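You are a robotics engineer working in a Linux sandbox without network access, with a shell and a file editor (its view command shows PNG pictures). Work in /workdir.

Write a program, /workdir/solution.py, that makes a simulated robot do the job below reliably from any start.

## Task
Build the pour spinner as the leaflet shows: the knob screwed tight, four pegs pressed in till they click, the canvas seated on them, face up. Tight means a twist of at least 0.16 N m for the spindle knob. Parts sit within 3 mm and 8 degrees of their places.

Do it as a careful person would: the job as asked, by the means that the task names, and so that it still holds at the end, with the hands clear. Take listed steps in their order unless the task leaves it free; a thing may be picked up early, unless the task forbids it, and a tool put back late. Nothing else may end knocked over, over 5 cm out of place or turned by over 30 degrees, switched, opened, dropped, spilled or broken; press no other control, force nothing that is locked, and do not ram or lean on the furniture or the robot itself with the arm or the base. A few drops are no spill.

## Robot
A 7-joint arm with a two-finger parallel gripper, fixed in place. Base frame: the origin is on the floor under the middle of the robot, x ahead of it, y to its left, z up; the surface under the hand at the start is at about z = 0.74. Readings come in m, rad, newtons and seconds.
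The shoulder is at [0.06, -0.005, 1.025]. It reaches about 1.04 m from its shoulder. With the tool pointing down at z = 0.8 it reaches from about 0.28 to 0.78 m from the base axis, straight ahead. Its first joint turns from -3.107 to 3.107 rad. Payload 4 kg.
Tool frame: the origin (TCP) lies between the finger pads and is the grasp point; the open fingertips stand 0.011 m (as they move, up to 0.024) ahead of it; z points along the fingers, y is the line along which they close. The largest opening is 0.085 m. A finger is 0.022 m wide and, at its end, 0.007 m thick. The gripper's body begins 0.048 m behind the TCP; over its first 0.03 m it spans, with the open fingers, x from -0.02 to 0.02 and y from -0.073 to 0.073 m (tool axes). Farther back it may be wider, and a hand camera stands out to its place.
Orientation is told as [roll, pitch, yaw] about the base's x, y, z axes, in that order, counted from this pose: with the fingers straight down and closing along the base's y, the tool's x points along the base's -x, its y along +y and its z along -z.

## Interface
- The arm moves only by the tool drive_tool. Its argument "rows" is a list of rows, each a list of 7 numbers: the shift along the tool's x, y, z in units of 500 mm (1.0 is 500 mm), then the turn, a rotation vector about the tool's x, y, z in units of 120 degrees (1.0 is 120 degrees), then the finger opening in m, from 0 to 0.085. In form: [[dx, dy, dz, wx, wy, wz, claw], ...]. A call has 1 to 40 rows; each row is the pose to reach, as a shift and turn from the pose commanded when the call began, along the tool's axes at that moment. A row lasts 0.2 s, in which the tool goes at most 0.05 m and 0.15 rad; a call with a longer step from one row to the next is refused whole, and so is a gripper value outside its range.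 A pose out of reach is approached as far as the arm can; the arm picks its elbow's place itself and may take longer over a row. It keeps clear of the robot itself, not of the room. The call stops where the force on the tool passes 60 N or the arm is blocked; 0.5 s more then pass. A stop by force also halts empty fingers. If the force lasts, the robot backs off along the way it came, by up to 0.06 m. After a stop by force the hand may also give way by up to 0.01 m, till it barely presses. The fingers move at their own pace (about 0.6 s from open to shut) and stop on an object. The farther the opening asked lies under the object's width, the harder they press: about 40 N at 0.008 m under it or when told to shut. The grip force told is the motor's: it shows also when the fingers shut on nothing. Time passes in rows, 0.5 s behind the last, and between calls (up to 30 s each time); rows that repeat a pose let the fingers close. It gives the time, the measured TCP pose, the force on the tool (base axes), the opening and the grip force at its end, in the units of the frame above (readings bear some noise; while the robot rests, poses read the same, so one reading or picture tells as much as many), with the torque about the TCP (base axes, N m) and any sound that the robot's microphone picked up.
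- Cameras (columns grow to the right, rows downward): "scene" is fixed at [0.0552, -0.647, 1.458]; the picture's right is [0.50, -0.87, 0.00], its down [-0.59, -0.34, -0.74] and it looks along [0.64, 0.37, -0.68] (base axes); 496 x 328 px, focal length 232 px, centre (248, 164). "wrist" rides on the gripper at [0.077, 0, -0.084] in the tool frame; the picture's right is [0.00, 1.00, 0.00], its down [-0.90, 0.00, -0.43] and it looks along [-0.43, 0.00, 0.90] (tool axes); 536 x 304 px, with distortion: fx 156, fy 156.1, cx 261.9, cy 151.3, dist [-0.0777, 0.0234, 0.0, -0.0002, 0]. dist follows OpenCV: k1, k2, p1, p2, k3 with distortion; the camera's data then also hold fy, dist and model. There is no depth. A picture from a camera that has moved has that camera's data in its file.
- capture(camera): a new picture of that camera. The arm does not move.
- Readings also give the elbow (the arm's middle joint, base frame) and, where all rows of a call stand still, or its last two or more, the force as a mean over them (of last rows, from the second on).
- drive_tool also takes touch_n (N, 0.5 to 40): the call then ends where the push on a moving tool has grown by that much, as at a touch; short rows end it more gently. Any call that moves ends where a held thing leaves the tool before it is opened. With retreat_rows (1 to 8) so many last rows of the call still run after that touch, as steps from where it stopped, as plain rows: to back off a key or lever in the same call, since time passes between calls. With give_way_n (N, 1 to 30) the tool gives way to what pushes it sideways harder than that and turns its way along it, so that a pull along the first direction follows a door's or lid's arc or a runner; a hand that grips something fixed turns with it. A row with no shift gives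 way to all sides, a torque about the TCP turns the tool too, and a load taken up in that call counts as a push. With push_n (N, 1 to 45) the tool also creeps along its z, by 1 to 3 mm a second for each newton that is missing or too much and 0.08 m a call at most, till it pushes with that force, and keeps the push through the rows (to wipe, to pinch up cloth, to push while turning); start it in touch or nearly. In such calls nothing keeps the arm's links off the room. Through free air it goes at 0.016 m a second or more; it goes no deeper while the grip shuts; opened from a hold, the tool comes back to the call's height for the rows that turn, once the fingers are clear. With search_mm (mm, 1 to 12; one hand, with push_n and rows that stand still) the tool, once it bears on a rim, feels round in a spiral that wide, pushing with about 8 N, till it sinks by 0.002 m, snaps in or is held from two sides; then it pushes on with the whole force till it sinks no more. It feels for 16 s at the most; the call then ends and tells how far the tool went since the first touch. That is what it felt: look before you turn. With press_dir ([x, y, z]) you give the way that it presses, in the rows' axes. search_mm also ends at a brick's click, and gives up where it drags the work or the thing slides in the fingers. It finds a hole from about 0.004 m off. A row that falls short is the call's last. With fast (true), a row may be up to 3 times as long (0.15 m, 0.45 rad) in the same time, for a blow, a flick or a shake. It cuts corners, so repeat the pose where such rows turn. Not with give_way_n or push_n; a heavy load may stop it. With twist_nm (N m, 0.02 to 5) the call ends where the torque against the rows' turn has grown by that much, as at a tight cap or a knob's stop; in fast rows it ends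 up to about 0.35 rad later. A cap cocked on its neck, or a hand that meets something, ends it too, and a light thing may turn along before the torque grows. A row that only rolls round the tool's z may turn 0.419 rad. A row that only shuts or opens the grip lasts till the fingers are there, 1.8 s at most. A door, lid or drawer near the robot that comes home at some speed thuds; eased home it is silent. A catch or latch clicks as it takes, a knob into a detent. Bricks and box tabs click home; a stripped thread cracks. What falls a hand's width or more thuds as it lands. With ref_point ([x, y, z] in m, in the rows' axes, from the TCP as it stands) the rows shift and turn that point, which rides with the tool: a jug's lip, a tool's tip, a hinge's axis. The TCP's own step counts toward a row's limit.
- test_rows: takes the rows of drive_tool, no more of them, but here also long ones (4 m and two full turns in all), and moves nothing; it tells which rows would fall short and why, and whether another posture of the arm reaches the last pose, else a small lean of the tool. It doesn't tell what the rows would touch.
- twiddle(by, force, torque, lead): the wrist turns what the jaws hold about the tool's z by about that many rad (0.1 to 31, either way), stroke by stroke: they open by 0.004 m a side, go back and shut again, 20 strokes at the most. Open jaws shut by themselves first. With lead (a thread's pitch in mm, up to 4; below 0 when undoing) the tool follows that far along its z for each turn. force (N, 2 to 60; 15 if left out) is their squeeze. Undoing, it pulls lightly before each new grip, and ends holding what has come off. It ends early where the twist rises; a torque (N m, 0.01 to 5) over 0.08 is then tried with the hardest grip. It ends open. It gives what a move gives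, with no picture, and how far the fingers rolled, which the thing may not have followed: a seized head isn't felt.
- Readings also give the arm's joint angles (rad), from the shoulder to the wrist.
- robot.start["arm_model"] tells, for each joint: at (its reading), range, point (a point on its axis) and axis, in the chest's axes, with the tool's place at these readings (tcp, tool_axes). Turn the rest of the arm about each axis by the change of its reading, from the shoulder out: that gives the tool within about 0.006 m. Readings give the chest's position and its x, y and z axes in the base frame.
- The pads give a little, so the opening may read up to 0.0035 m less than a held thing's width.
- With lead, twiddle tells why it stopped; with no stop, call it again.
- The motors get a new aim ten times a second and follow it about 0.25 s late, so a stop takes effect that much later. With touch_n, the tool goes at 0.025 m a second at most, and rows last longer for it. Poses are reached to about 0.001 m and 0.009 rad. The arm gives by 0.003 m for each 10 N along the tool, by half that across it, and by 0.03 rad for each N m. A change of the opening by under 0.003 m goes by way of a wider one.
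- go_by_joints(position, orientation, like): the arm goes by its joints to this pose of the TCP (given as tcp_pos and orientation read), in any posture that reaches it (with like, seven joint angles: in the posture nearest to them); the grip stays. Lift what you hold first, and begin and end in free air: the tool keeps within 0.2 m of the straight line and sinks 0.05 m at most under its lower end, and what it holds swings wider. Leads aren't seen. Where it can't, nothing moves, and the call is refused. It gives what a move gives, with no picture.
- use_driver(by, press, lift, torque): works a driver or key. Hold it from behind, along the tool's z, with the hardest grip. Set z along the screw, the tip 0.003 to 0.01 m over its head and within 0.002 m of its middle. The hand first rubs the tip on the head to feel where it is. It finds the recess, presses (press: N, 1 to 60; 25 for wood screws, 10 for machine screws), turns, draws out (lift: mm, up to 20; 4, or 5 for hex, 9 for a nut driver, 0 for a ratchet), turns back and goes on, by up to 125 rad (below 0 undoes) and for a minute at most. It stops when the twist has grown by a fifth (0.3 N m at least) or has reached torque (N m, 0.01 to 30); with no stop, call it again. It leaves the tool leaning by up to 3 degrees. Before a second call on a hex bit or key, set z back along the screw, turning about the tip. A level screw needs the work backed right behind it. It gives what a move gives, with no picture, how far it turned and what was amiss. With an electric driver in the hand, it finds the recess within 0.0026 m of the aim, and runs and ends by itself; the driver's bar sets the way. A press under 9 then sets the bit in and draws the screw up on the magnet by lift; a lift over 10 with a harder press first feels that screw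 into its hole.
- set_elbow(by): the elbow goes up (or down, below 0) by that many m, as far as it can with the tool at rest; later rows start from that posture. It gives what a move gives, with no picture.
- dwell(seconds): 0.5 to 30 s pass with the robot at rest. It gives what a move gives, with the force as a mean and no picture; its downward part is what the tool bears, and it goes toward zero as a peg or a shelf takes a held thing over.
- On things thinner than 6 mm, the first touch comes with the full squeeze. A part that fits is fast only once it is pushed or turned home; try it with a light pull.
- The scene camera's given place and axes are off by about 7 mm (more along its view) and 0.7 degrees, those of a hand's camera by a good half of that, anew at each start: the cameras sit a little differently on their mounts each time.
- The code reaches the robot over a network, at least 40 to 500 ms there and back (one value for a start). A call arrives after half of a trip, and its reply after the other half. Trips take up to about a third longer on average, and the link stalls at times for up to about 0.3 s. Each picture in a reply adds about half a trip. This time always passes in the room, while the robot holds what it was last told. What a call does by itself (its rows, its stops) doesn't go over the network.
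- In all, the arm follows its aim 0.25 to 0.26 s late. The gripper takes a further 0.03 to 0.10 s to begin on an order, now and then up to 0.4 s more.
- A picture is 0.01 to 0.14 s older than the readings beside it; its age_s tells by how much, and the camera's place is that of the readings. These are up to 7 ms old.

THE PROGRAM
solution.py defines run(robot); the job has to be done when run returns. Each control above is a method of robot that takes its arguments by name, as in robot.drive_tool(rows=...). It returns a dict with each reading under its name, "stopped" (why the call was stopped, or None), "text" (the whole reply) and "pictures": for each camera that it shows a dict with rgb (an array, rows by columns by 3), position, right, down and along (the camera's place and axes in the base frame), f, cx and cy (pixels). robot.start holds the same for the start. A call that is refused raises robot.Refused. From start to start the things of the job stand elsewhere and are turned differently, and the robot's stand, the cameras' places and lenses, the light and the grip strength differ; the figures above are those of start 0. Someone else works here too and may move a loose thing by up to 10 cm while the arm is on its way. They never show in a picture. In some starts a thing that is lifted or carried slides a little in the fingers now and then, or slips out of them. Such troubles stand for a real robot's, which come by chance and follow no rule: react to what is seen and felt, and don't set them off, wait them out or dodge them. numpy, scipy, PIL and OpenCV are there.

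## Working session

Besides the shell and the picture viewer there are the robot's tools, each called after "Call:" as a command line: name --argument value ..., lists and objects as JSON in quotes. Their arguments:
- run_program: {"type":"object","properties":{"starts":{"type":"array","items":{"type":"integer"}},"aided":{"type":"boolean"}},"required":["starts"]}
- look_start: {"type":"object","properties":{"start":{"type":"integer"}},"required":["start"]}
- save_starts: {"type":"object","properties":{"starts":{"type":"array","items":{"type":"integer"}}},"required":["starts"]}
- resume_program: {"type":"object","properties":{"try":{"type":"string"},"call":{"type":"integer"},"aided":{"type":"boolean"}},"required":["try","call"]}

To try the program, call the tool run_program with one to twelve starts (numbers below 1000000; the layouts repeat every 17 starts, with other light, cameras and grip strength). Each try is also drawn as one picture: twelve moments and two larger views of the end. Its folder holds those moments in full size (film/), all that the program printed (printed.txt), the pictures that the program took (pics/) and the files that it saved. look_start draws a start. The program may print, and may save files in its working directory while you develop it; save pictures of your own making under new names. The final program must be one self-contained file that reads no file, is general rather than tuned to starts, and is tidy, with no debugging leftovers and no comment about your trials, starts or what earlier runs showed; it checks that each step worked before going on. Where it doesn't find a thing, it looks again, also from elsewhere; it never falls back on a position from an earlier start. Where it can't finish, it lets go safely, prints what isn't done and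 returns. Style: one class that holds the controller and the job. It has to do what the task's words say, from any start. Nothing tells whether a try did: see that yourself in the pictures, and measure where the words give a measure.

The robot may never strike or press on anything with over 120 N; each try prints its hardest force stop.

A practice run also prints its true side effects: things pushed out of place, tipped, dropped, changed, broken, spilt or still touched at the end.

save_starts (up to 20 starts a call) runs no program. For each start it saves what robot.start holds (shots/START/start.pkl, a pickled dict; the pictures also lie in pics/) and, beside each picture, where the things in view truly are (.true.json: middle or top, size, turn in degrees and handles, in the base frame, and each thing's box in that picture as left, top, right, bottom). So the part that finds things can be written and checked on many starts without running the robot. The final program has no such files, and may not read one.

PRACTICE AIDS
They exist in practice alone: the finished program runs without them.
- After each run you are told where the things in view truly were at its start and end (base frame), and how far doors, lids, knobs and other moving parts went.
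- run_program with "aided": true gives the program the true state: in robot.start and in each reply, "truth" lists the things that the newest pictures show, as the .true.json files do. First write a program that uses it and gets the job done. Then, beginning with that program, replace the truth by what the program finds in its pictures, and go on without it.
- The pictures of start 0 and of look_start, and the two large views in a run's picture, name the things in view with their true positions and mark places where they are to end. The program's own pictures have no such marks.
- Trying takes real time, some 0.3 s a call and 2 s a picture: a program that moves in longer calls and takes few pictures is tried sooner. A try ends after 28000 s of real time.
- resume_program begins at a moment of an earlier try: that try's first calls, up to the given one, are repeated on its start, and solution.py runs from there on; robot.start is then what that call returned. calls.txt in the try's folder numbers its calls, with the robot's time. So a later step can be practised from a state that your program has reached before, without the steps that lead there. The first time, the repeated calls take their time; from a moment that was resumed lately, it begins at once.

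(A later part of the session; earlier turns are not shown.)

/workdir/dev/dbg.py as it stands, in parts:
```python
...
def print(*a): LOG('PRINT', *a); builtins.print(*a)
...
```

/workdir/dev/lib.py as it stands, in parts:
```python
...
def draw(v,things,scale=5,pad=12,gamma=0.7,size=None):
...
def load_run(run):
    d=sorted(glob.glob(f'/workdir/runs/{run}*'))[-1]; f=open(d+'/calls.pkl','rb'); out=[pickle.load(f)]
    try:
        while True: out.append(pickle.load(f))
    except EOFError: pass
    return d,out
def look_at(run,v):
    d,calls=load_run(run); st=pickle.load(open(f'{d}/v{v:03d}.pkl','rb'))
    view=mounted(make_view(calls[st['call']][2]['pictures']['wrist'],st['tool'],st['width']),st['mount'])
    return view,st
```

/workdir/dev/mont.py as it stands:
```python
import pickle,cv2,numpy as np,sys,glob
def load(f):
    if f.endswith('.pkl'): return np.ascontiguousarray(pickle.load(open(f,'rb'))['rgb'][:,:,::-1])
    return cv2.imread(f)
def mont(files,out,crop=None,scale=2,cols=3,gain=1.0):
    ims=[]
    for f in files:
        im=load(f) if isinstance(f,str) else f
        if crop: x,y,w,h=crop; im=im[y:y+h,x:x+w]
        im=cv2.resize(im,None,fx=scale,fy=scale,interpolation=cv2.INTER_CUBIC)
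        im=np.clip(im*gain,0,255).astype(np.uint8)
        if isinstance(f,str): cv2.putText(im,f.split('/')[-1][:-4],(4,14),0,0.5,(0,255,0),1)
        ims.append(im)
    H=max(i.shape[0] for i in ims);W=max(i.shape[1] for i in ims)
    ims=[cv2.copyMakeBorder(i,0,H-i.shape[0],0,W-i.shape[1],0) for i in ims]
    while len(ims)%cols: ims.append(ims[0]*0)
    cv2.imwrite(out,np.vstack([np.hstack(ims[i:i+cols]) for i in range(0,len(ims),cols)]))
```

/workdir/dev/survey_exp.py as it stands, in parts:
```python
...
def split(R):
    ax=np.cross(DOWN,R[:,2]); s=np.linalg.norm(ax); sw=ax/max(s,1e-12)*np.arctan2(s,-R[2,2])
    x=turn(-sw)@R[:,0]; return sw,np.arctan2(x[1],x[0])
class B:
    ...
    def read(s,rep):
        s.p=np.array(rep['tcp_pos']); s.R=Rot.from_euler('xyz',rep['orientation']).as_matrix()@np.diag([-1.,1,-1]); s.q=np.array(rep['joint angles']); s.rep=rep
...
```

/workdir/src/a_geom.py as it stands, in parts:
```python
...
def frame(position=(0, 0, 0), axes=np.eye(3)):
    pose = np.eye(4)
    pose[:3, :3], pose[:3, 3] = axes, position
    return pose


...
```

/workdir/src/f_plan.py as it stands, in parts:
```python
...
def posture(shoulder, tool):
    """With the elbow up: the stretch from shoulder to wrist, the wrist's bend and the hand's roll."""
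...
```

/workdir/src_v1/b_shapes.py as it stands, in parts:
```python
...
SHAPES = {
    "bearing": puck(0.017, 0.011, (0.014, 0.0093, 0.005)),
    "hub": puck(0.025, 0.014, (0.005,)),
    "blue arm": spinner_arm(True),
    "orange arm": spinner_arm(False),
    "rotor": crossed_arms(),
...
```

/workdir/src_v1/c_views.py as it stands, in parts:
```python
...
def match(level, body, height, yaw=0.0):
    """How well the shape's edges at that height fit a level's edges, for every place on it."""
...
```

```bash
cd /workdir && cat > /tmp/j1.py <<'E'
exec(open('/workdir/dev/lib.py').read())
sh=np.array([0.06,-0.005,1.025])
def toolof(r): return frame(r['tcp_pos'],Rotation.from_euler('xyz',r['orientation']).as_matrix()@np.diag([-1.,1,-1]))
for run,ns in (('017_start120',(490,494,496,498,505,509,513,514,517,519,521,523)),('017_start126',(266,268,270,277,279,285)),('017_start128',(247,249,251,258,260,268))):
    d,c=load_run(run)
    for n in ns:
        k,kw,r=c[n]
        if 'joint angles' in r: T=toolof(r); print(run,n,k[:5],np.round(r['joint angles'],2),np.round(posture(sh,T),2),'z',T[:3,2].round(2),'elbow',r['elbow'])
d,c=load_run('017_start120'); print(c[521][2]['text'][:900]); print(c[33][2]['text'][:600]); print(c[0]['arm_model']['range'])
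E
python /tmp/j1.py
cat > /tmp/v4.py <<'E'
exec(open('/workdir/dev/lib.py').read())
import re
ims=[]
for run in ('017_start126','017_start128','017_start120'):
    L=open(glob.glob(f'/workdir/runs/{run}/log.txt')[0]).read().split('\n'); last=None; k=0
    for l in L:
        m=re.match(r'  look v(\d+)',l)
        if m: last=int(m.group(1))
        if 'rotor False' in l and k<1:
            k+=1; v,st=look_at(run,last); ims.append(draw(v,[(SHAPES['rotor'],st['things']['blue arm'])],size=600,pad=30)); print(run,last,l)
mont(ims,'/workdir/v/a.png',scale=1,cols=3)
E
python /tmp/v4.py
```

```text
017_start120 490 drive [-0.44  0.98  0.19  0.94 -0.14  0.95 -0.11] [ 0.65  0.93 -0.23] z [ 0.21 -0.18 -0.96] elbow [0.3718, -0.1513, 1.2577]
017_start120 494 drive [-0.53  0.91  0.15  0.87 -0.12  1.37  0.06] [ 0.67  1.36 -0.  ] z [ 0. -0. -1.] elbow [0.3429, -0.1733, 1.2831]
017_start120 496 drive [-0.87  1.08  0.12  0.95 -0.23  0.37  0.15] [ 0.65  0.35 -0.02] z [ 0.41 -0.54 -0.74] elbow [0.2971, -0.2844, 1.2215]
017_start120 498 drive [-0.92  1.11  0.03  1.5   0.24 -0.62  0.95] [0.54 0.63 1.  ] z [ 0.63 -0.66 -0.41] elbow [0.2792, -0.3075, 1.2143]
017_start120 505 drive [-0.77  1.27  0.22  1.38  0.   -0.87  1.15] [0.57 0.88 1.37] z [ 0.63 -0.75 -0.2 ] elbow [0.3461, -0.2838, 1.149]
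017_start120 509 drive [ 0.26  1.33  0.33  1.27 -1.92 -1.42  2.18] [ 0.6   1.64 -1.01] z [-0.03 -1.    0.  ] elbow [0.4591, 0.0986, 1.1252]
017_start120 513 drive [ 0.26  1.34  0.33  1.28 -1.91 -1.41  2.16] [ 0.6   1.64 -1.03] z [-0.02 -1.    0.  ] elbow [0.4586, 0.0999, 1.1181]
017_start120 514 drive [ 0.32  1.34  0.28  1.25 -1.96 -1.49  2.19] [ 0.6   1.68 -1.  ] z [-0.02 -1.   -0.01] elbow [0.4512, 0.1235, 1.114]
017_start120 517 drive [-0.85  0.9  -0.71  0.88 -2.61 -1.51  2.87] [ 0.66  1.43 -0.01] z [ 0. -0. -1.] elbow [0.2689, -0.2504, 1.2919]
017_start120 519 drive [-0.81  1.   -0.76  0.78 -2.52 -1.53  2.87] [ 0.68  1.44 -0.01] z [ 0.  0. -1.] elbow [0.2981, -0.2564, 1.2551]
017_start120 521 drive [-0.88  1.35 -1.91  0.74 -1.48 -1.96  3.06] [0.68 1.46 0.38] z [ 0.  0. -1.] elbow [0.3116, -0.324, 1.1252]
017_start120 523 go_by [-0.76  1.02 -0.84  0.47 -2.43 -1.78 -2.5 ] [0.71 1.7  0.83] z [-0. -0. -1.] elbow [0.3122, -0.2537, 1.2518]
017_start126 266 drive [-0.26  0.7   0.07  1.3  -0.05  1.15  0.04] [ 0.59  1.15 -0.01] z [ 0.  0. -1.] elbow [0.3205, -0.0765, 1.3455]
017_start126 268 drive [-0.65  0.92  0.17  0.89 -0.15  1.19  0.08] [ 0.66  1.18 -0.  ] z [ 0.11 -0.1  -0.99] elbow [0.3201, -0.2088, 1.2769]
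017_start126 270 drive [-1.39  1.19 -0.47  2.11  0.55 -1.1   1.71] [0.37 1.35 1.31] z [ 0.86 -0.42 -0.3 ] elbow [0.1256, -0.3834, 1.1803]
017_start126 277 drive [-1.29  1.3  -0.44  2.    0.55 -1.28  1.85] [0.4  1.5  1.46] z [ 0.87 -0.47 -0.15] elbow [0.1676, -0.3885, 1.1378]
017_start126 279 drive [ 0.45  1.35  0.08  1.08 -1.96 -1.8   2.25] [ 0.64  1.85 -0.9 ] z [-0. -1. -0.] elbow [0.4314, 0.1752, 1.1166]
017_start126 285 drive [-0.6   0.73 -0.62  1.19 -2.74 -1.33  2.87] [ 0.61  1.28 -0.  ] z [ 0.    0.01 -1.  ] elbow [0.2864, -0.162, 1.3399]
017_start128 247 drive [-0.44  0.78  0.02  1.12 -0.02  1.24  0.01] [ 0.62  1.23 -0.01] z [ 0.  0. -1.] elbow [0.3272, -0.1321, 1.3217]
017_start128 249 drive [-0.8   1.02  0.11  0.68 -0.1   1.3   0.04] [ 0.69  1.29 -0.01] z [ 0.1  -0.11 -0.99] elbow [0.3074, -0.2603, 1.2449]
017_start128 251 drive [-1.49  1.19 -0.48  2.02  0.58 -1.02  1.65] [0.39 1.27 1.26] z [ 0.82 -0.5  -0.3 ] elbow [0.0867, -0.3895, 1.1798]
017_start128 258 drive [-1.4   1.3  -0.44  1.9   0.58 -1.18  1.79] [0.43 1.41 1.42] z [ 0.83 -0.54 -0.15] elbow [0.1266, -0.3991, 1.1438]
017_start128 260 drive [ 0.21  1.29 -0.1   1.26 -1.72 -1.77  2.13] [ 0.6   1.71 -1.  ] z [ 0.   -1.   -0.01] elbow [0.4573, 0.0771, 1.1442]
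017_start128 268 drive [-0.75  0.84 -0.72  1.03 -2.62 -1.43  2.83] [ 0.64  1.35 -0.01] z [ 0.01  0.   -1.  ] elbow [0.2791, -0.2151, 1.3075]
time_s: 840.0
tcp_pos: [0.5955, -0.3583, 0.9409]
orientation: [-0.002, 0.0, 2.941]
ft_force: [-0.8, 0.1, -0.6]
moment: [-0.01, 0.03, -0.01]
grip_width: 0.085
gripper_force: 0.1
joint angles: [-0.881, 1.347, -1.911, 0.744, -1.477, -1.963, 3.056]
elbow: [0.3116, -0.324, 1.1252]
out of reach, approached as far as the arm can: row 5 (row 5: joint 7 at its end (1 is at the shoulder); short by 0.004 m and 0.157 rad)
joints allow a turn about the tool's z of: [6.109, 0.0]
chest position: [-0.0001, -0.0, 1.0248]
chest axes: [[1.0, 0.0, 0.0], [0.0, 1.0, 0.0], [0.0, 0.0, 1.0]]
time_s: 70.8
tcp_pos: [0.4756, -0.1474, 0.8219]
orientation: [0.004, 0.016, 2.88]
ft_force: [1.1, 0.1, 2.4]
moment: [-0.05, 0.14, 0.0]
grip_width: 0.0002
gripper_force: 33.4
joint angles: [-0.644, 0.648, -0.447, 1.843, 0.41, 0.724, -0.291]
elbow: [0.2567, -0.1573, 1.361]
joints allow a turn about the tool's z of: [4.189, -4.014]
chest position: [-0.0001, 0.0001, 1.0248]
chest axes: [[1.0, 0.0, 0.0], [0.0, 1.0, -0.0001], [0.0, 0.0001, 1.0]]
stopped in row 2: the held thing left the tool; the commanded pose is now the measured one
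[[-3.05433, 3.05433], [-2.19911, 2.19911], [-3.05433, 3.05433], [0.03491, 2.53073], [-3.05433, 3.05433], [-2.04204, 2.04204], [-3.05433, 3.05433]]
017_start126 40   rotor False sup 0.18/309 yaw -91.5 blue arm true [0.621, -0.17, 0.802] err [-1.4 -0.2  0.1] tilt 0.4/0 yawerr -0.5 
017_start128 35   rotor False sup 0.26/616 yaw 89.6 blue arm true [0.621, -0.27, 0.802] err [-0.6  1.  -0.3] tilt 0.3/0 yawerr 0.6 
017_start120 39   rotor False sup 0.14/137 yaw -92.5 blue arm true [0.621, -0.37, 0.802] err [-1.3  0.5 -0.1] tilt 0.6/0 yawerr 0.5 
```

View /workdir/v/a.png

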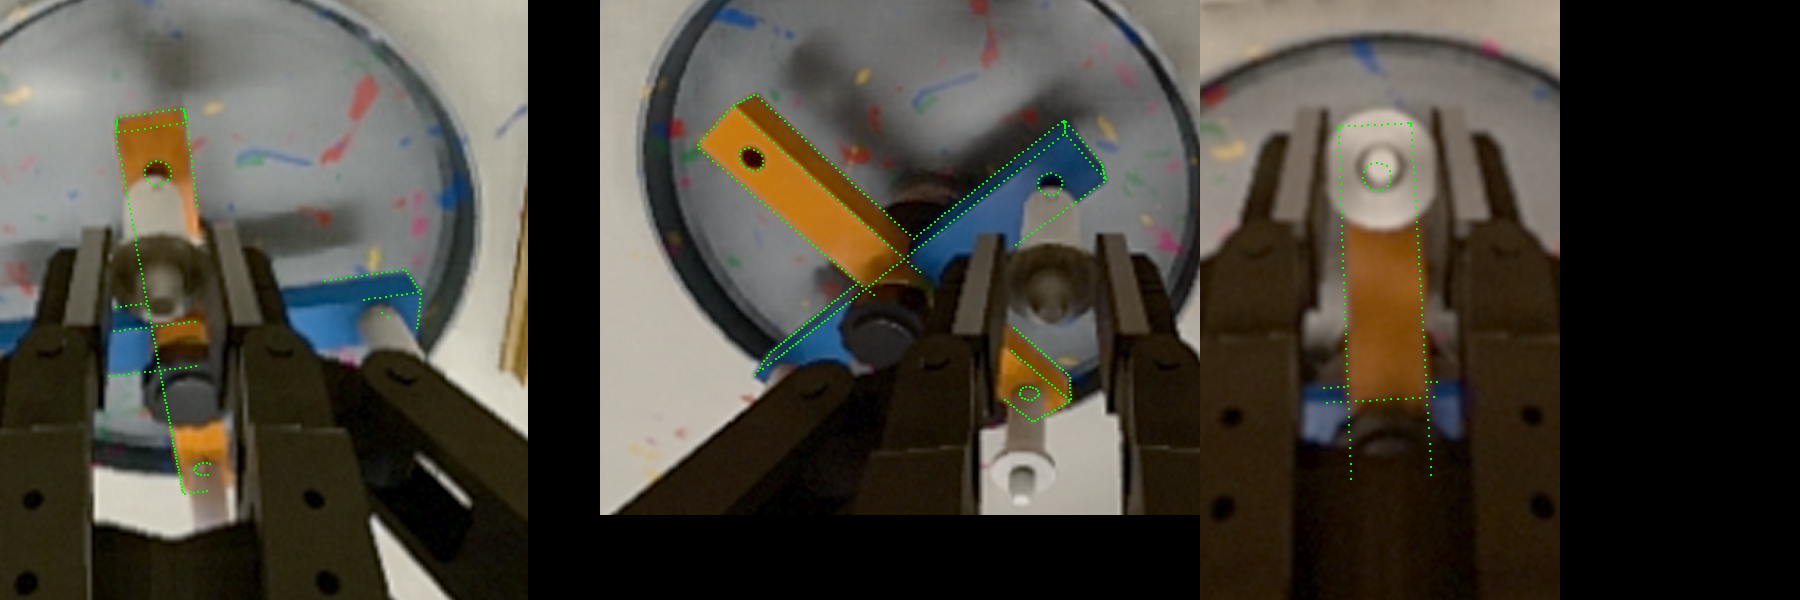

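```bash
cd /workdir && wc -l src/*.py && cat src/a_geom.py src/b_shapes.py src/c_views.py
```

```text
   93 src/a_geom.py
  153 src/b_shapes.py
  184 src/c_views.py
   65 src/d_calib.py
  170 src/e_find.py
  134 src/f_plan.py
  313 src/g_ctrl.py
  369 src/h_job.py
 1481 total
"""Builds the pour spinner: bearing, hub, both arms, collar, knob, four pegs and the canvas."""
from itertools import product
from types import SimpleNamespace as Record

import cv2
import numpy as np
from scipy.optimize import least_squares
from scipy.spatial.transform import Rotation

UP = np.array([0.0, 0.0, 1.0])
TABLE = 0.7405
OPEN = 0.085


# ---------------------------------------------------------------- geometry

def unit(v):
    return v / np.maximum(np.linalg.norm(v, axis=-1, keepdims=True), 1e-12)


def length(v):
    return float(np.linalg.norm(v))


def wrap(angle, period=2 * np.pi):
    return (angle + period / 2) % period - period / 2


def heading(angle):
    return np.array([np.cos(angle), np.sin(angle), 0.0])


def bearing_of(v):
    return float(np.arctan2(v[1], v[0]))


def turn(rotvec):
    return cv2.Rodrigues(np.asarray(rotvec, float))[0]


def rotvec_of(matrix):
    return Rotation.from_matrix(matrix[:3, :3]).as_rotvec()


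def frame(position=(0, 0, 0), axes=np.eye(3)):
    pose = np.eye(4)
    pose[:3, :3], pose[:3, 3] = axes, position
    return pose


def upright(position, yaw=0.0):
    return frame(position, turn(yaw * UP))


def inverse(pose):
    return frame(-pose[:3, :3].T @ pose[:3, 3], pose[:3, :3].T)


def carry(pose, points):
    return np.asarray(points) @ pose[:3, :3].T + pose[:3, 3]


def shifted(pose, by):
    return frame(pose[:3, 3] + by, pose[:3, :3])


def turned(pose, rotvec, about=None):
    """The pose turned about a point (its own origin unless given)."""
    about = pose[:3, 3] if about is None else about
    spin = turn(rotvec)
    return frame(about + spin @ (pose[:3, 3] - about), spin @ pose[:3, :3])


def swing(a, b):
    """The shortest rotation vector that takes direction a to direction b."""
    axis = np.cross(a, b)
    return unit(axis) * np.arctan2(length(axis), a @ b)


def tilt_of(pose):
    return float(np.arccos(np.clip(pose[2, 2], -1, 1)))


def hand(twist, lean=0.0, toward=0.0):
    """Tool axes: fingers down, camera on the side `twist`, then the tips leant `toward` a bearing."""
    down = np.array([heading(twist), heading(twist - np.pi / 2), -UP]).T
    return turn(lean * heading(toward - np.pi / 2)) @ down


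def tip_ahead(width):
    """How far the fingertips stand ahead of the TCP at this opening."""
    return np.sqrt(0.0571 ** 2 - (width / 2 - 0.0049) ** 2) - 0.0325


# ---------------------------------------------------------------- shapes
# A shape is a set of turned walls (z0, z1, r0, r1, bore) and blocks (low corner, high corner)
# with the edges that a camera sees on it. Its origin is the middle of its underside.

def shape(walls=(), blocks=(), rings=(), lines=(), pitch=0.002):
    points, tangents = [], []
    for radius, z, *middle in rings:
        angles = np.linspace(0, 2 * np.pi, max(16, int(2 * np.pi * radius / pitch)), endpoint=False)
        spokes = np.c_[np.cos(angles), np.sin(angles), 0 * angles]
        points.append(radius * spokes + [*(middle or (0, 0)), z])
        tangents.append(np.cross(UP, spokes))
    for a, b in np.array(lines, float):
        count = max(2, int(length(b - a) / pitch))
        points.append(a + np.outer((np.arange(count) + 0.5) / count, b - a))
        tangents.append(np.tile(unit(b - a), (count, 1)))
    size = max([np.abs(np.vstack(points)).max()] + [wall[1] for wall in walls])
    return Record(walls=walls, blocks=np.array(blocks, float), pitch=pitch, size=size,
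                  points=np.vstack(points), tangents=np.vstack(tangents))


def corners(low, high):
    return np.array([[x, y, z] for x in (low[0], high[0]) for y in (low[1], high[1])
                     for z in (low[2], high[2])])


def block_lines(low, high):
    ends = corners(low, high)
    return [(ends[i], ends[i | bit]) for i in range(8) for bit in (1, 2, 4) if not i & bit]


def slab(x, y, z, rings=(), pitch=0.004):
    block = (-x / 2, -y / 2, 0), (x / 2, y / 2, z)
    return shape(blocks=[block], lines=block_lines(*block), rings=rings, pitch=pitch)


def puck(radius, height, marks=()):
    return shape(walls=[(0, height, radius, radius, 0)], pitch=0.0015,
                 rings=[(radius, 0), (radius, height)] + [(mark, height) for mark in marks])


def spinner_arm(notch_up):
    half, side, height, notch = 0.088, 0.011, 0.014, 0.0114
    rings = [(0.00415, height, way * PEG_RADIUS, 0) for way in (-1, 1)]
    if not notch_up:
        return slab(2 * half, 2 * side, height, rings + [(0.0053, height)], 0.003)
    ends = [((-half, -side, 0), (-notch, side, height)), ((notch, -side, 0), (half, side, height))]
    middle = (-half, -side, 0), (half, side, height / 2)
    return shape(blocks=ends + [middle], lines=block_lines(*ends[0]) + block_lines(*ends[1]),
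                 rings=rings + [(0.0053, height / 2)], pitch=0.003)


def crossed_arms():
    half, side, height = 0.088, 0.011, 0.014
    bars = [((-half, -side, 0), (half, side, height)), ((-side, -half, 0), (side, half, height))]
    return shape(blocks=bars, lines=block_lines(*bars[0]) + block_lines(*bars[1]), pitch=0.002,
                 rings=[(0.00415, height, *(PEG_RADIUS * heading(k * np.pi / 2))[:2]) for k in range(4)])


def peg_rack():
    bar, foot = ((-0.1, -0.016, 0), (0.1, 0.016, 0.016)), ((-0.1, -0.022, 0), (0.1, 0.022, 0.005))
    return shape(blocks=[bar, foot], lines=block_lines(*bar), pitch=0.004,
                 rings=[(0.004, 0.016, x, 0) for x in (-0.075, -0.025, 0.025, 0.075)])


PEG_RADIUS = 0.0725
TRAY_RADIUS, TRAY_FLOOR, TRAY_RIM = 0.13, 0.011, 0.032
LEAFLET_LEAN = 0.56
SHAPES = {
    "bearing": puck(0.017, 0.011, (0.014, 0.0093, 0.005)),
    "hub": puck(0.025, 0.014, (0.005,)),
    "blue arm": spinner_arm(True),
    "orange arm": spinner_arm(False),
    "rotor": crossed_arms(),
    "collar": puck(0.0125, 0.010, (0.005,)),
    "knob": shape(walls=[(0, 0.005, 0.009, 0.009, 0), (0.005, 0.0135, 0.016, 0.016, 0),
                         (0.0135, 0.0175, 0.012, 0.012, 0)],
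                  rings=[(0.016, 0.005), (0.016, 0.0135), (0.012, 0.0175)], pitch=0.0015),
    "peg": shape(walls=[(0, 0.009, 0.0038, 0.0038, 0), (0.009, 0.036, 0.008, 0.008, 0),
                        (0.036, 0.045, 0.008, 0.012, 0), (0.045, 0.055, 0.0048, 0.0036, 0)],
                 rings=[(0.0038, 0), (0.008, 0.009), (0.012, 0.045), (0.0048, 0.045), (0.0032, 0.055)],
                 pitch=0.0015),
    "canvas": slab(0.15, 0.15, 0.016),
    "rack": peg_rack(),
    "rest": slab(0.17, 0.06, 0.04),
    "leaflet": slab(0.313, 0.42, 0.004, pitch=0.008),
    "bottle": shape(walls=[(0, 0.12, 0.025, 0.025, 0), (0.12, 0.16, 0.02, 0.008, 0)],
                    rings=[(0.025, 0)], pitch=0.005),
    "tray": shape(walls=[(0, TRAY_RIM, TRAY_RADIUS, TRAY_RADIUS, 0.1265),
                         (0, TRAY_FLOOR, TRAY_RADIUS, TRAY_RADIUS, 0),
                         (0, 0.018, 0.0215, 0.0215, 0), (0.018, 0.029, 0.0215, 0.011, 0),
                         (0.029, 0.09, 0.005, 0.0045, 0)],
                  rings=[(TRAY_RADIUS, TRAY_RIM), (0.1265, TRAY_RIM), (0.0215, 0.018)], pitch=0.004),
}


def distance_to(body, points):
    """Signed distance from points (in the shape's frame) to the shape."""
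    nearest = np.full(points.shape[:-1], np.inf)
    radius, z = np.hypot(points[..., 0], points[..., 1]), points[..., 2]
    for z0, z1, r0, r1, bore in body.walls:
        across = radius - np.interp(z, (z0, z1), (r0, r1))
        across = np.maximum(across, bore - radius) if bore else across
        along = np.maximum(z0 - z, z - z1)
        outside = np.hypot(np.maximum(across, 0), np.maximum(along, 0))
        nearest = np.minimum(nearest, outside + np.minimum(np.maximum(across, along), 0))
    for low, high in body.blocks:
        over = np.maximum(low - points, points - high)
        outside = np.linalg.norm(np.maximum(over, 0), axis=-1)
        nearest = np.minimum(nearest, outside + np.minimum(over.max(-1), 0))
    return nearest


def middle_of(thing):
    return carry(thing.pose, thing.body.points[:, 2].max() / 2 * UP)


def outline(body, pose, eye, others=()):
    """Edge points and their directions (base frame) that are in sight from `eye`."""
    local_eye = carry(inverse(pose), eye)
    points, tangents = [body.points], [body.tangents]
    away, side = np.hypot(*local_eye[:2]), bearing_of(local_eye)
    for z0, z1, r0, r1, _ in body.walls:
        grazing = (r0 + (local_eye[2] - z0) * (r1 - r0) / (z1 - z0)) / max(away, 1e-6)
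        if abs(grazing) < 0.95:
            count = max(1, int((z1 - z0) / body.pitch))
            for way in (-1, 1):
                spoke = heading(side + way * np.arccos(grazing))
                a, b = r0 * spoke + z0 * UP, r1 * spoke + z1 * UP
                points.append(a + np.outer((np.arange(count) + 0.5) / count, b - a))
                tangents.append(np.tile(unit(b - a), (count, 1)))
    points, tangents = carry(pose, np.vstack(points)), np.vstack(tangents) @ pose[:3, :3].T
    sight = points[:, None] + unit(eye - points)[:, None] * np.geomspace(0.001, 0.09, 18)[:, None]
    seen = distance_to(body, carry(inverse(pose), sight)).min(1) > -0.0002
    for other, place in others:
        seen &= distance_to(other, carry(inverse(place), sight)).min(1) > -0.0002
    return points[seen], tangents[seen]


def hand_pieces(width):
    """Convex pieces of the fingers (tool frame), each given by its corners."""
    tip, gap, pieces = tip_ahead(width), width / 2, []
    for way in (-1, 1):
        pad = corners((-0.011, gap, tip - 0.038), (0.011, gap + 0.0075, tip))
        neck = corners((-0.008, gap + 0.004, tip - 0.038), (0.008, gap + 0.014, tip - 0.02))
        heel = corners((-0.0135, gap + 0.004, tip - 0.064), (0.0135, gap + 0.029, tip - 0.046))
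        link = corners((-0.02, gap + 0.001, tip - 0.052), (0.02, gap + 0.014, tip - 0.041))
        root = corners((-0.02, 0.006, -0.085), (0.02, 0.02, -0.075))
        knuckle = corners((-0.0135, 0.045, -0.095), (0.0135, 0.071, -0.078))
        pieces += [piece * (1, way, 1) for piece in
                   (pad, np.r_[neck, heel], np.r_[link, root], np.r_[heel, knuckle])]
    return pieces


# ---------------------------------------------------------------- pictures

def make_view(picture, tool=None, width=OPEN):
    """A picture with its camera; `tool` is the tool's pose if the camera rides on it."""
    u, _, vt = np.linalg.svd(np.array([picture[k] for k in ("right", "down", "along")]).T)
    rgb = picture["rgb"].astype(np.float32)
    view = Record(rgb=rgb, tool=tool, width=width, told=frame(picture["position"], u @ vt),
                  focal=np.array([picture["f"], picture.get("fy", picture["f"])]),
                  centre=np.array([picture["cx"], picture["cy"]]),
                  dist=np.array(picture.get("dist", np.zeros(5)), float))
    return mounted(view, np.eye(4))


def mounted(view, mount):
    """Puts the camera where the mount's correction says, and masks the fingers."""
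    view.camera = view.told @ mount
    view.eye = view.camera[:3, 3]
    rows, columns = view.rgb.shape[:2]
    clear = np.zeros((rows, columns), np.uint8)
    clear[2:-2, 2:-2] = 1
    if view.tool is not None:
        clear[int(0.87 * rows):] = 0
        for piece in hand_pieces(view.width):
            pixels = np.clip(project(view, carry(view.tool, piece)), -2000, 2000)
            cv2.fillConvexPoly(clear, cv2.convexHull(np.round(pixels).astype(np.int32)), 0)
    view.clear = cv2.erode(clear, np.ones((3, 3), np.uint8)).astype(np.float32)
    return view


def project(view, points, camera=None):
    camera = view.camera if camera is None else camera
    local = (points - camera[:3, 3]) @ camera[:3, :3]
    flat = np.clip(local[..., :2] / np.maximum(local[..., 2:], 1e-3), -6, 6)
    x, y = flat[..., 0], flat[..., 1]
    k1, k2, p1, p2, k3 = view.dist
    r2 = x * x + y * y
    gain = 1 + r2 * (k1 + r2 * (k2 + r2 * k3))
    bent = np.stack([x * gain + 2 * p1 * x * y + p2 * (r2 + 2 * x * x),
                     y * gain + 2 * p2 * x * y + p1 * (r2 + 2 * y * y)], -1)
    return bent * view.focal + view.centre


def sample(image, pixels, method=cv2.INTER_LINEAR, border=cv2.BORDER_CONSTANT):
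    grid = np.clip(pixels, -9, 9999).astype(np.float32)
    if grid.ndim == 2:
        return cv2.remap(image, grid[None], None, method, borderMode=border)[0]
    return cv2.remap(image, grid, None, method, borderMode=border)


def sight_lines(view, body, pose, others=()):
    """The shape's visible edge points with their pixels and edge normals in a picture."""
    points, tangents = outline(body, pose, view.eye, others)
    pixels = project(view, points)
    run = project(view, points + 0.0002 * tangents) - pixels
    keep = sample(view.clear, pixels) > 0.99 if len(points) else np.zeros(0, bool)
    share = np.minimum(np.linalg.norm(run, axis=1) / 0.0002 * body.pitch, 2.0)
    normals = unit(run)[:, ::-1] * (1, -1)
    return points[keep], pixels[keep], normals[keep], share[keep]


def edge_profiles(view, pixels, normals, reach):
    """Contrast along each normal, less the contrast across it, at quarter-pixel steps."""
    steps = np.arange(-reach - 0.5, reach + 0.51, 0.25)
    line = pixels[:, None] + steps[:, None] * normals[:, None]
    along = 0.75 * normals[:, None, ::-1] * (1, -1)
    left, right = (sample(view.rgb, line + way * along, cv2.INTER_CUBIC, cv2.BORDER_REPLICATE)
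                   for way in (-1, 1))
    middle = (left + right) / 2
    step = np.linalg.norm(middle[:, 4:] - middle[:, :-4], axis=2)
    slant = np.linalg.norm(left - right, axis=2)[:, 2:-2] / 1.5
    level = np.linalg.norm(middle, axis=2).mean(1, keepdims=True) + 40
    return steps[2:-2], step / level, slant / level


def find_edges(view, pixels, normals, reach):
    """Offset of the best edge near each pixel, and how much it is to be trusted (0 to 1)."""
    steps, step, slant = edge_profiles(view, pixels, normals, reach)
    inner = step[:, 1:-1]
    peak = (inner >= step[:, :-2]) & (inner > step[:, 2:])
    clean = np.maximum(inner - slant[:, 1:-1], 0) * peak
    best = np.argmax(np.sqrt(clean) * np.exp(-(steps[1:-1] / reach) ** 2), axis=1)
    rows = np.arange(len(pixels))
    a, b, c = step[rows, best], step[rows, best + 1], step[rows, best + 2]
    offset = steps[best + 1] + 0.125 * np.clip((a - c) / np.minimum(a - 2 * b + c, -1e-9), -1, 1)
    strength = clean[rows, best] ** 2
    return offset, strength / (strength + 0.025 ** 2)


def fit(views, body, pose, slack, others=(), reaches=(4, 3, 2, 1.5, 1.5), about=None, axes=np.eye(3)):
    """Moves a shape onto the edges in the pictures.

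    `slack` is how far it may be off: three shifts and three turns along `axes`, 0 where fixed.
    Returns its pose, the share of its outline that lies on edges, and how much outline was seen.
    """
    slack, total = np.asarray(slack, float), np.zeros(6)
    pivot = np.zeros(3) if about is None else about
    support = seen = 0.0
    for reach in reaches:
        middle, rows = carry(pose, pivot), []
        for view in views:
            points, pixels, normals, share = sight_lines(view, body, pose, others)
            if len(points) < 6:
                continue
            offset, trust = find_edges(view, pixels, normals, reach)
            pull = np.stack([((project(view, points + 1e-4 * axis) - pixels) * normals).sum(1) / 1e-4
                             for axis in axes.T], 1)
            rows.append(np.c_[pull, np.cross((points - middle) @ axes, pull), offset, trust, share])
        if not rows:
            return Record(pose=pose, support=0.0, seen=0.0)
        rows = np.vstack(rows)
        slope, (offset, trust, share) = rows[:, :6] * slack, rows[:, 6:].T
        move = np.zeros(6)
        for scale in (reach, reach / 2, reach / 3):
            weight = share * trust / (1 + ((offset - slope @ move) / scale) ** 2) ** 2 / 2
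            move = np.linalg.solve(slope.T @ (slope * weight[:, None]) + np.eye(6),
                                   slope.T @ (weight * offset) - total)
        total += move
        pose = shifted(turned(pose, axes @ (move * slack)[3:], middle), axes @ (move * slack)[:3])
        seen = share.sum()
        support = (share * trust * np.exp(-((offset - slope @ move) / 0.9) ** 2)).sum() / seen
    return Record(pose=pose, support=support, seen=seen)


def level_grid(area, height, cell):
    xs, ys = np.arange(area[0], area[1], cell), np.arange(area[2], area[3], cell)
    return np.stack([*np.meshgrid(xs, ys, indexing="ij"), np.full((len(xs), len(ys)), height)], -1)


def lay_flat(view, grid):
    """A picture laid on a level grid, and its sharpness there in pixels a cell (0 where hidden)."""
    rows, columns = grid.shape[:2]
    cell = grid[1, 0, 0] - grid[0, 0, 0]
    i, j = np.mgrid[:rows // 4 + 2, :columns // 4 + 2]
    sparse = grid[0, 0] + np.stack([i, j, 0 * i], -1) * 4 * cell
    sharp = view.focal[0] * cell * (view.eye[2] - grid[0, 0, 2]) / ((sparse - view.eye) ** 2).sum(2)
    dense = cv2.warpAffine(np.dstack([project(view, sparse), sharp]).astype(np.float32),
                           np.diag([4.0, 4.0, 1.0])[:2], (columns, rows))
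    pixels = dense[..., :2]
    flat = np.maximum(sample(view.rgb, pixels, cv2.INTER_CUBIC, cv2.BORDER_REPLICATE), 0)
    return flat, np.maximum(dense[..., 2], 0) * (sample(view.clear, pixels) > 0.99)


def overhead(views, area, height, cell=0.002):
    """The pictures laid flat on a level: mean edge direction, median colour and cover."""
    grid = level_grid(area, height, cell)
    edges, layers, weights = 0, [], []
    for view in views:
        flat, sharp = lay_flat(view, grid)
        weight = np.minimum(1.5 * cv2.erode(sharp, np.ones((3, 3), np.uint8)), 1) ** 2
        light = cv2.GaussianBlur(np.log(flat + 20), (0, 0), 0.6)
        gx, gy = (cv2.Scharr(light, -1, *way) / 32 for way in ((0, 1), (1, 0)))
        doubled = [cv2.transform(part, np.ones((1, 3))) for part in (gx * gx - gy * gy, 2 * gx * gy)]
        edges = edges + np.array(doubled) * weight / (cv2.magnitude(*doubled) + 0.05 ** 2)
        layers.append(flat)
        weights.append(weight)
    layers, weights = np.array(layers), np.array(weights)
    cover, order = weights.sum(0), np.argsort(layers[..., 1], axis=0)
    middle = np.argmax(np.cumsum(np.take_along_axis(weights, order, 0), 0) >= cover / 2, axis=0)
    colour = np.take_along_axis(layers, np.take_along_axis(order, middle[None], 0)[..., None], 0)[0]
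    return Record(grid=grid, cell=cell, colour=colour, cover=cover, edges=edges / (cover + 0.05))


def match(level, body, height, yaw=0.0):
    """How well the shape's edges at that height fit a level's edges, for every place on it."""
    on_level = (abs(body.points[:, 2] - height) < 0.0021) & (abs(body.tangents[:, 2]) < 0.1)
    points = body.points[on_level] @ turn(yaw * UP).T / level.cell
    doubled = 2 * (np.arctan2(body.tangents[on_level, 1], body.tangents[on_level, 0]) + yaw)
    half = int(np.abs(points[:, :2]).max()) + 2
    kernel = np.zeros((2 * half + 1, 2 * half + 1, 2), np.float32)
    i, j = np.round(points[:, :2] + half).astype(int).T
    np.add.at(kernel, (i, j), -np.c_[np.cos(doubled), np.sin(doubled)] / len(points))
    return sum(cv2.filter2D(level.edges[k], -1, kernel[..., k], borderType=cv2.BORDER_CONSTANT)
               for k in (0, 1))


def peaks(score, count, apart, floor):
    score, found = score.copy(), []
    while len(found) < count and score.max() > floor:
        i, j = np.unravel_index(score.argmax(), score.shape)
        found.append((i, j))
        score[max(0, i - apart):i + apart + 1, max(0, j - apart):j + apart + 1] = -np.inf
    return found
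```

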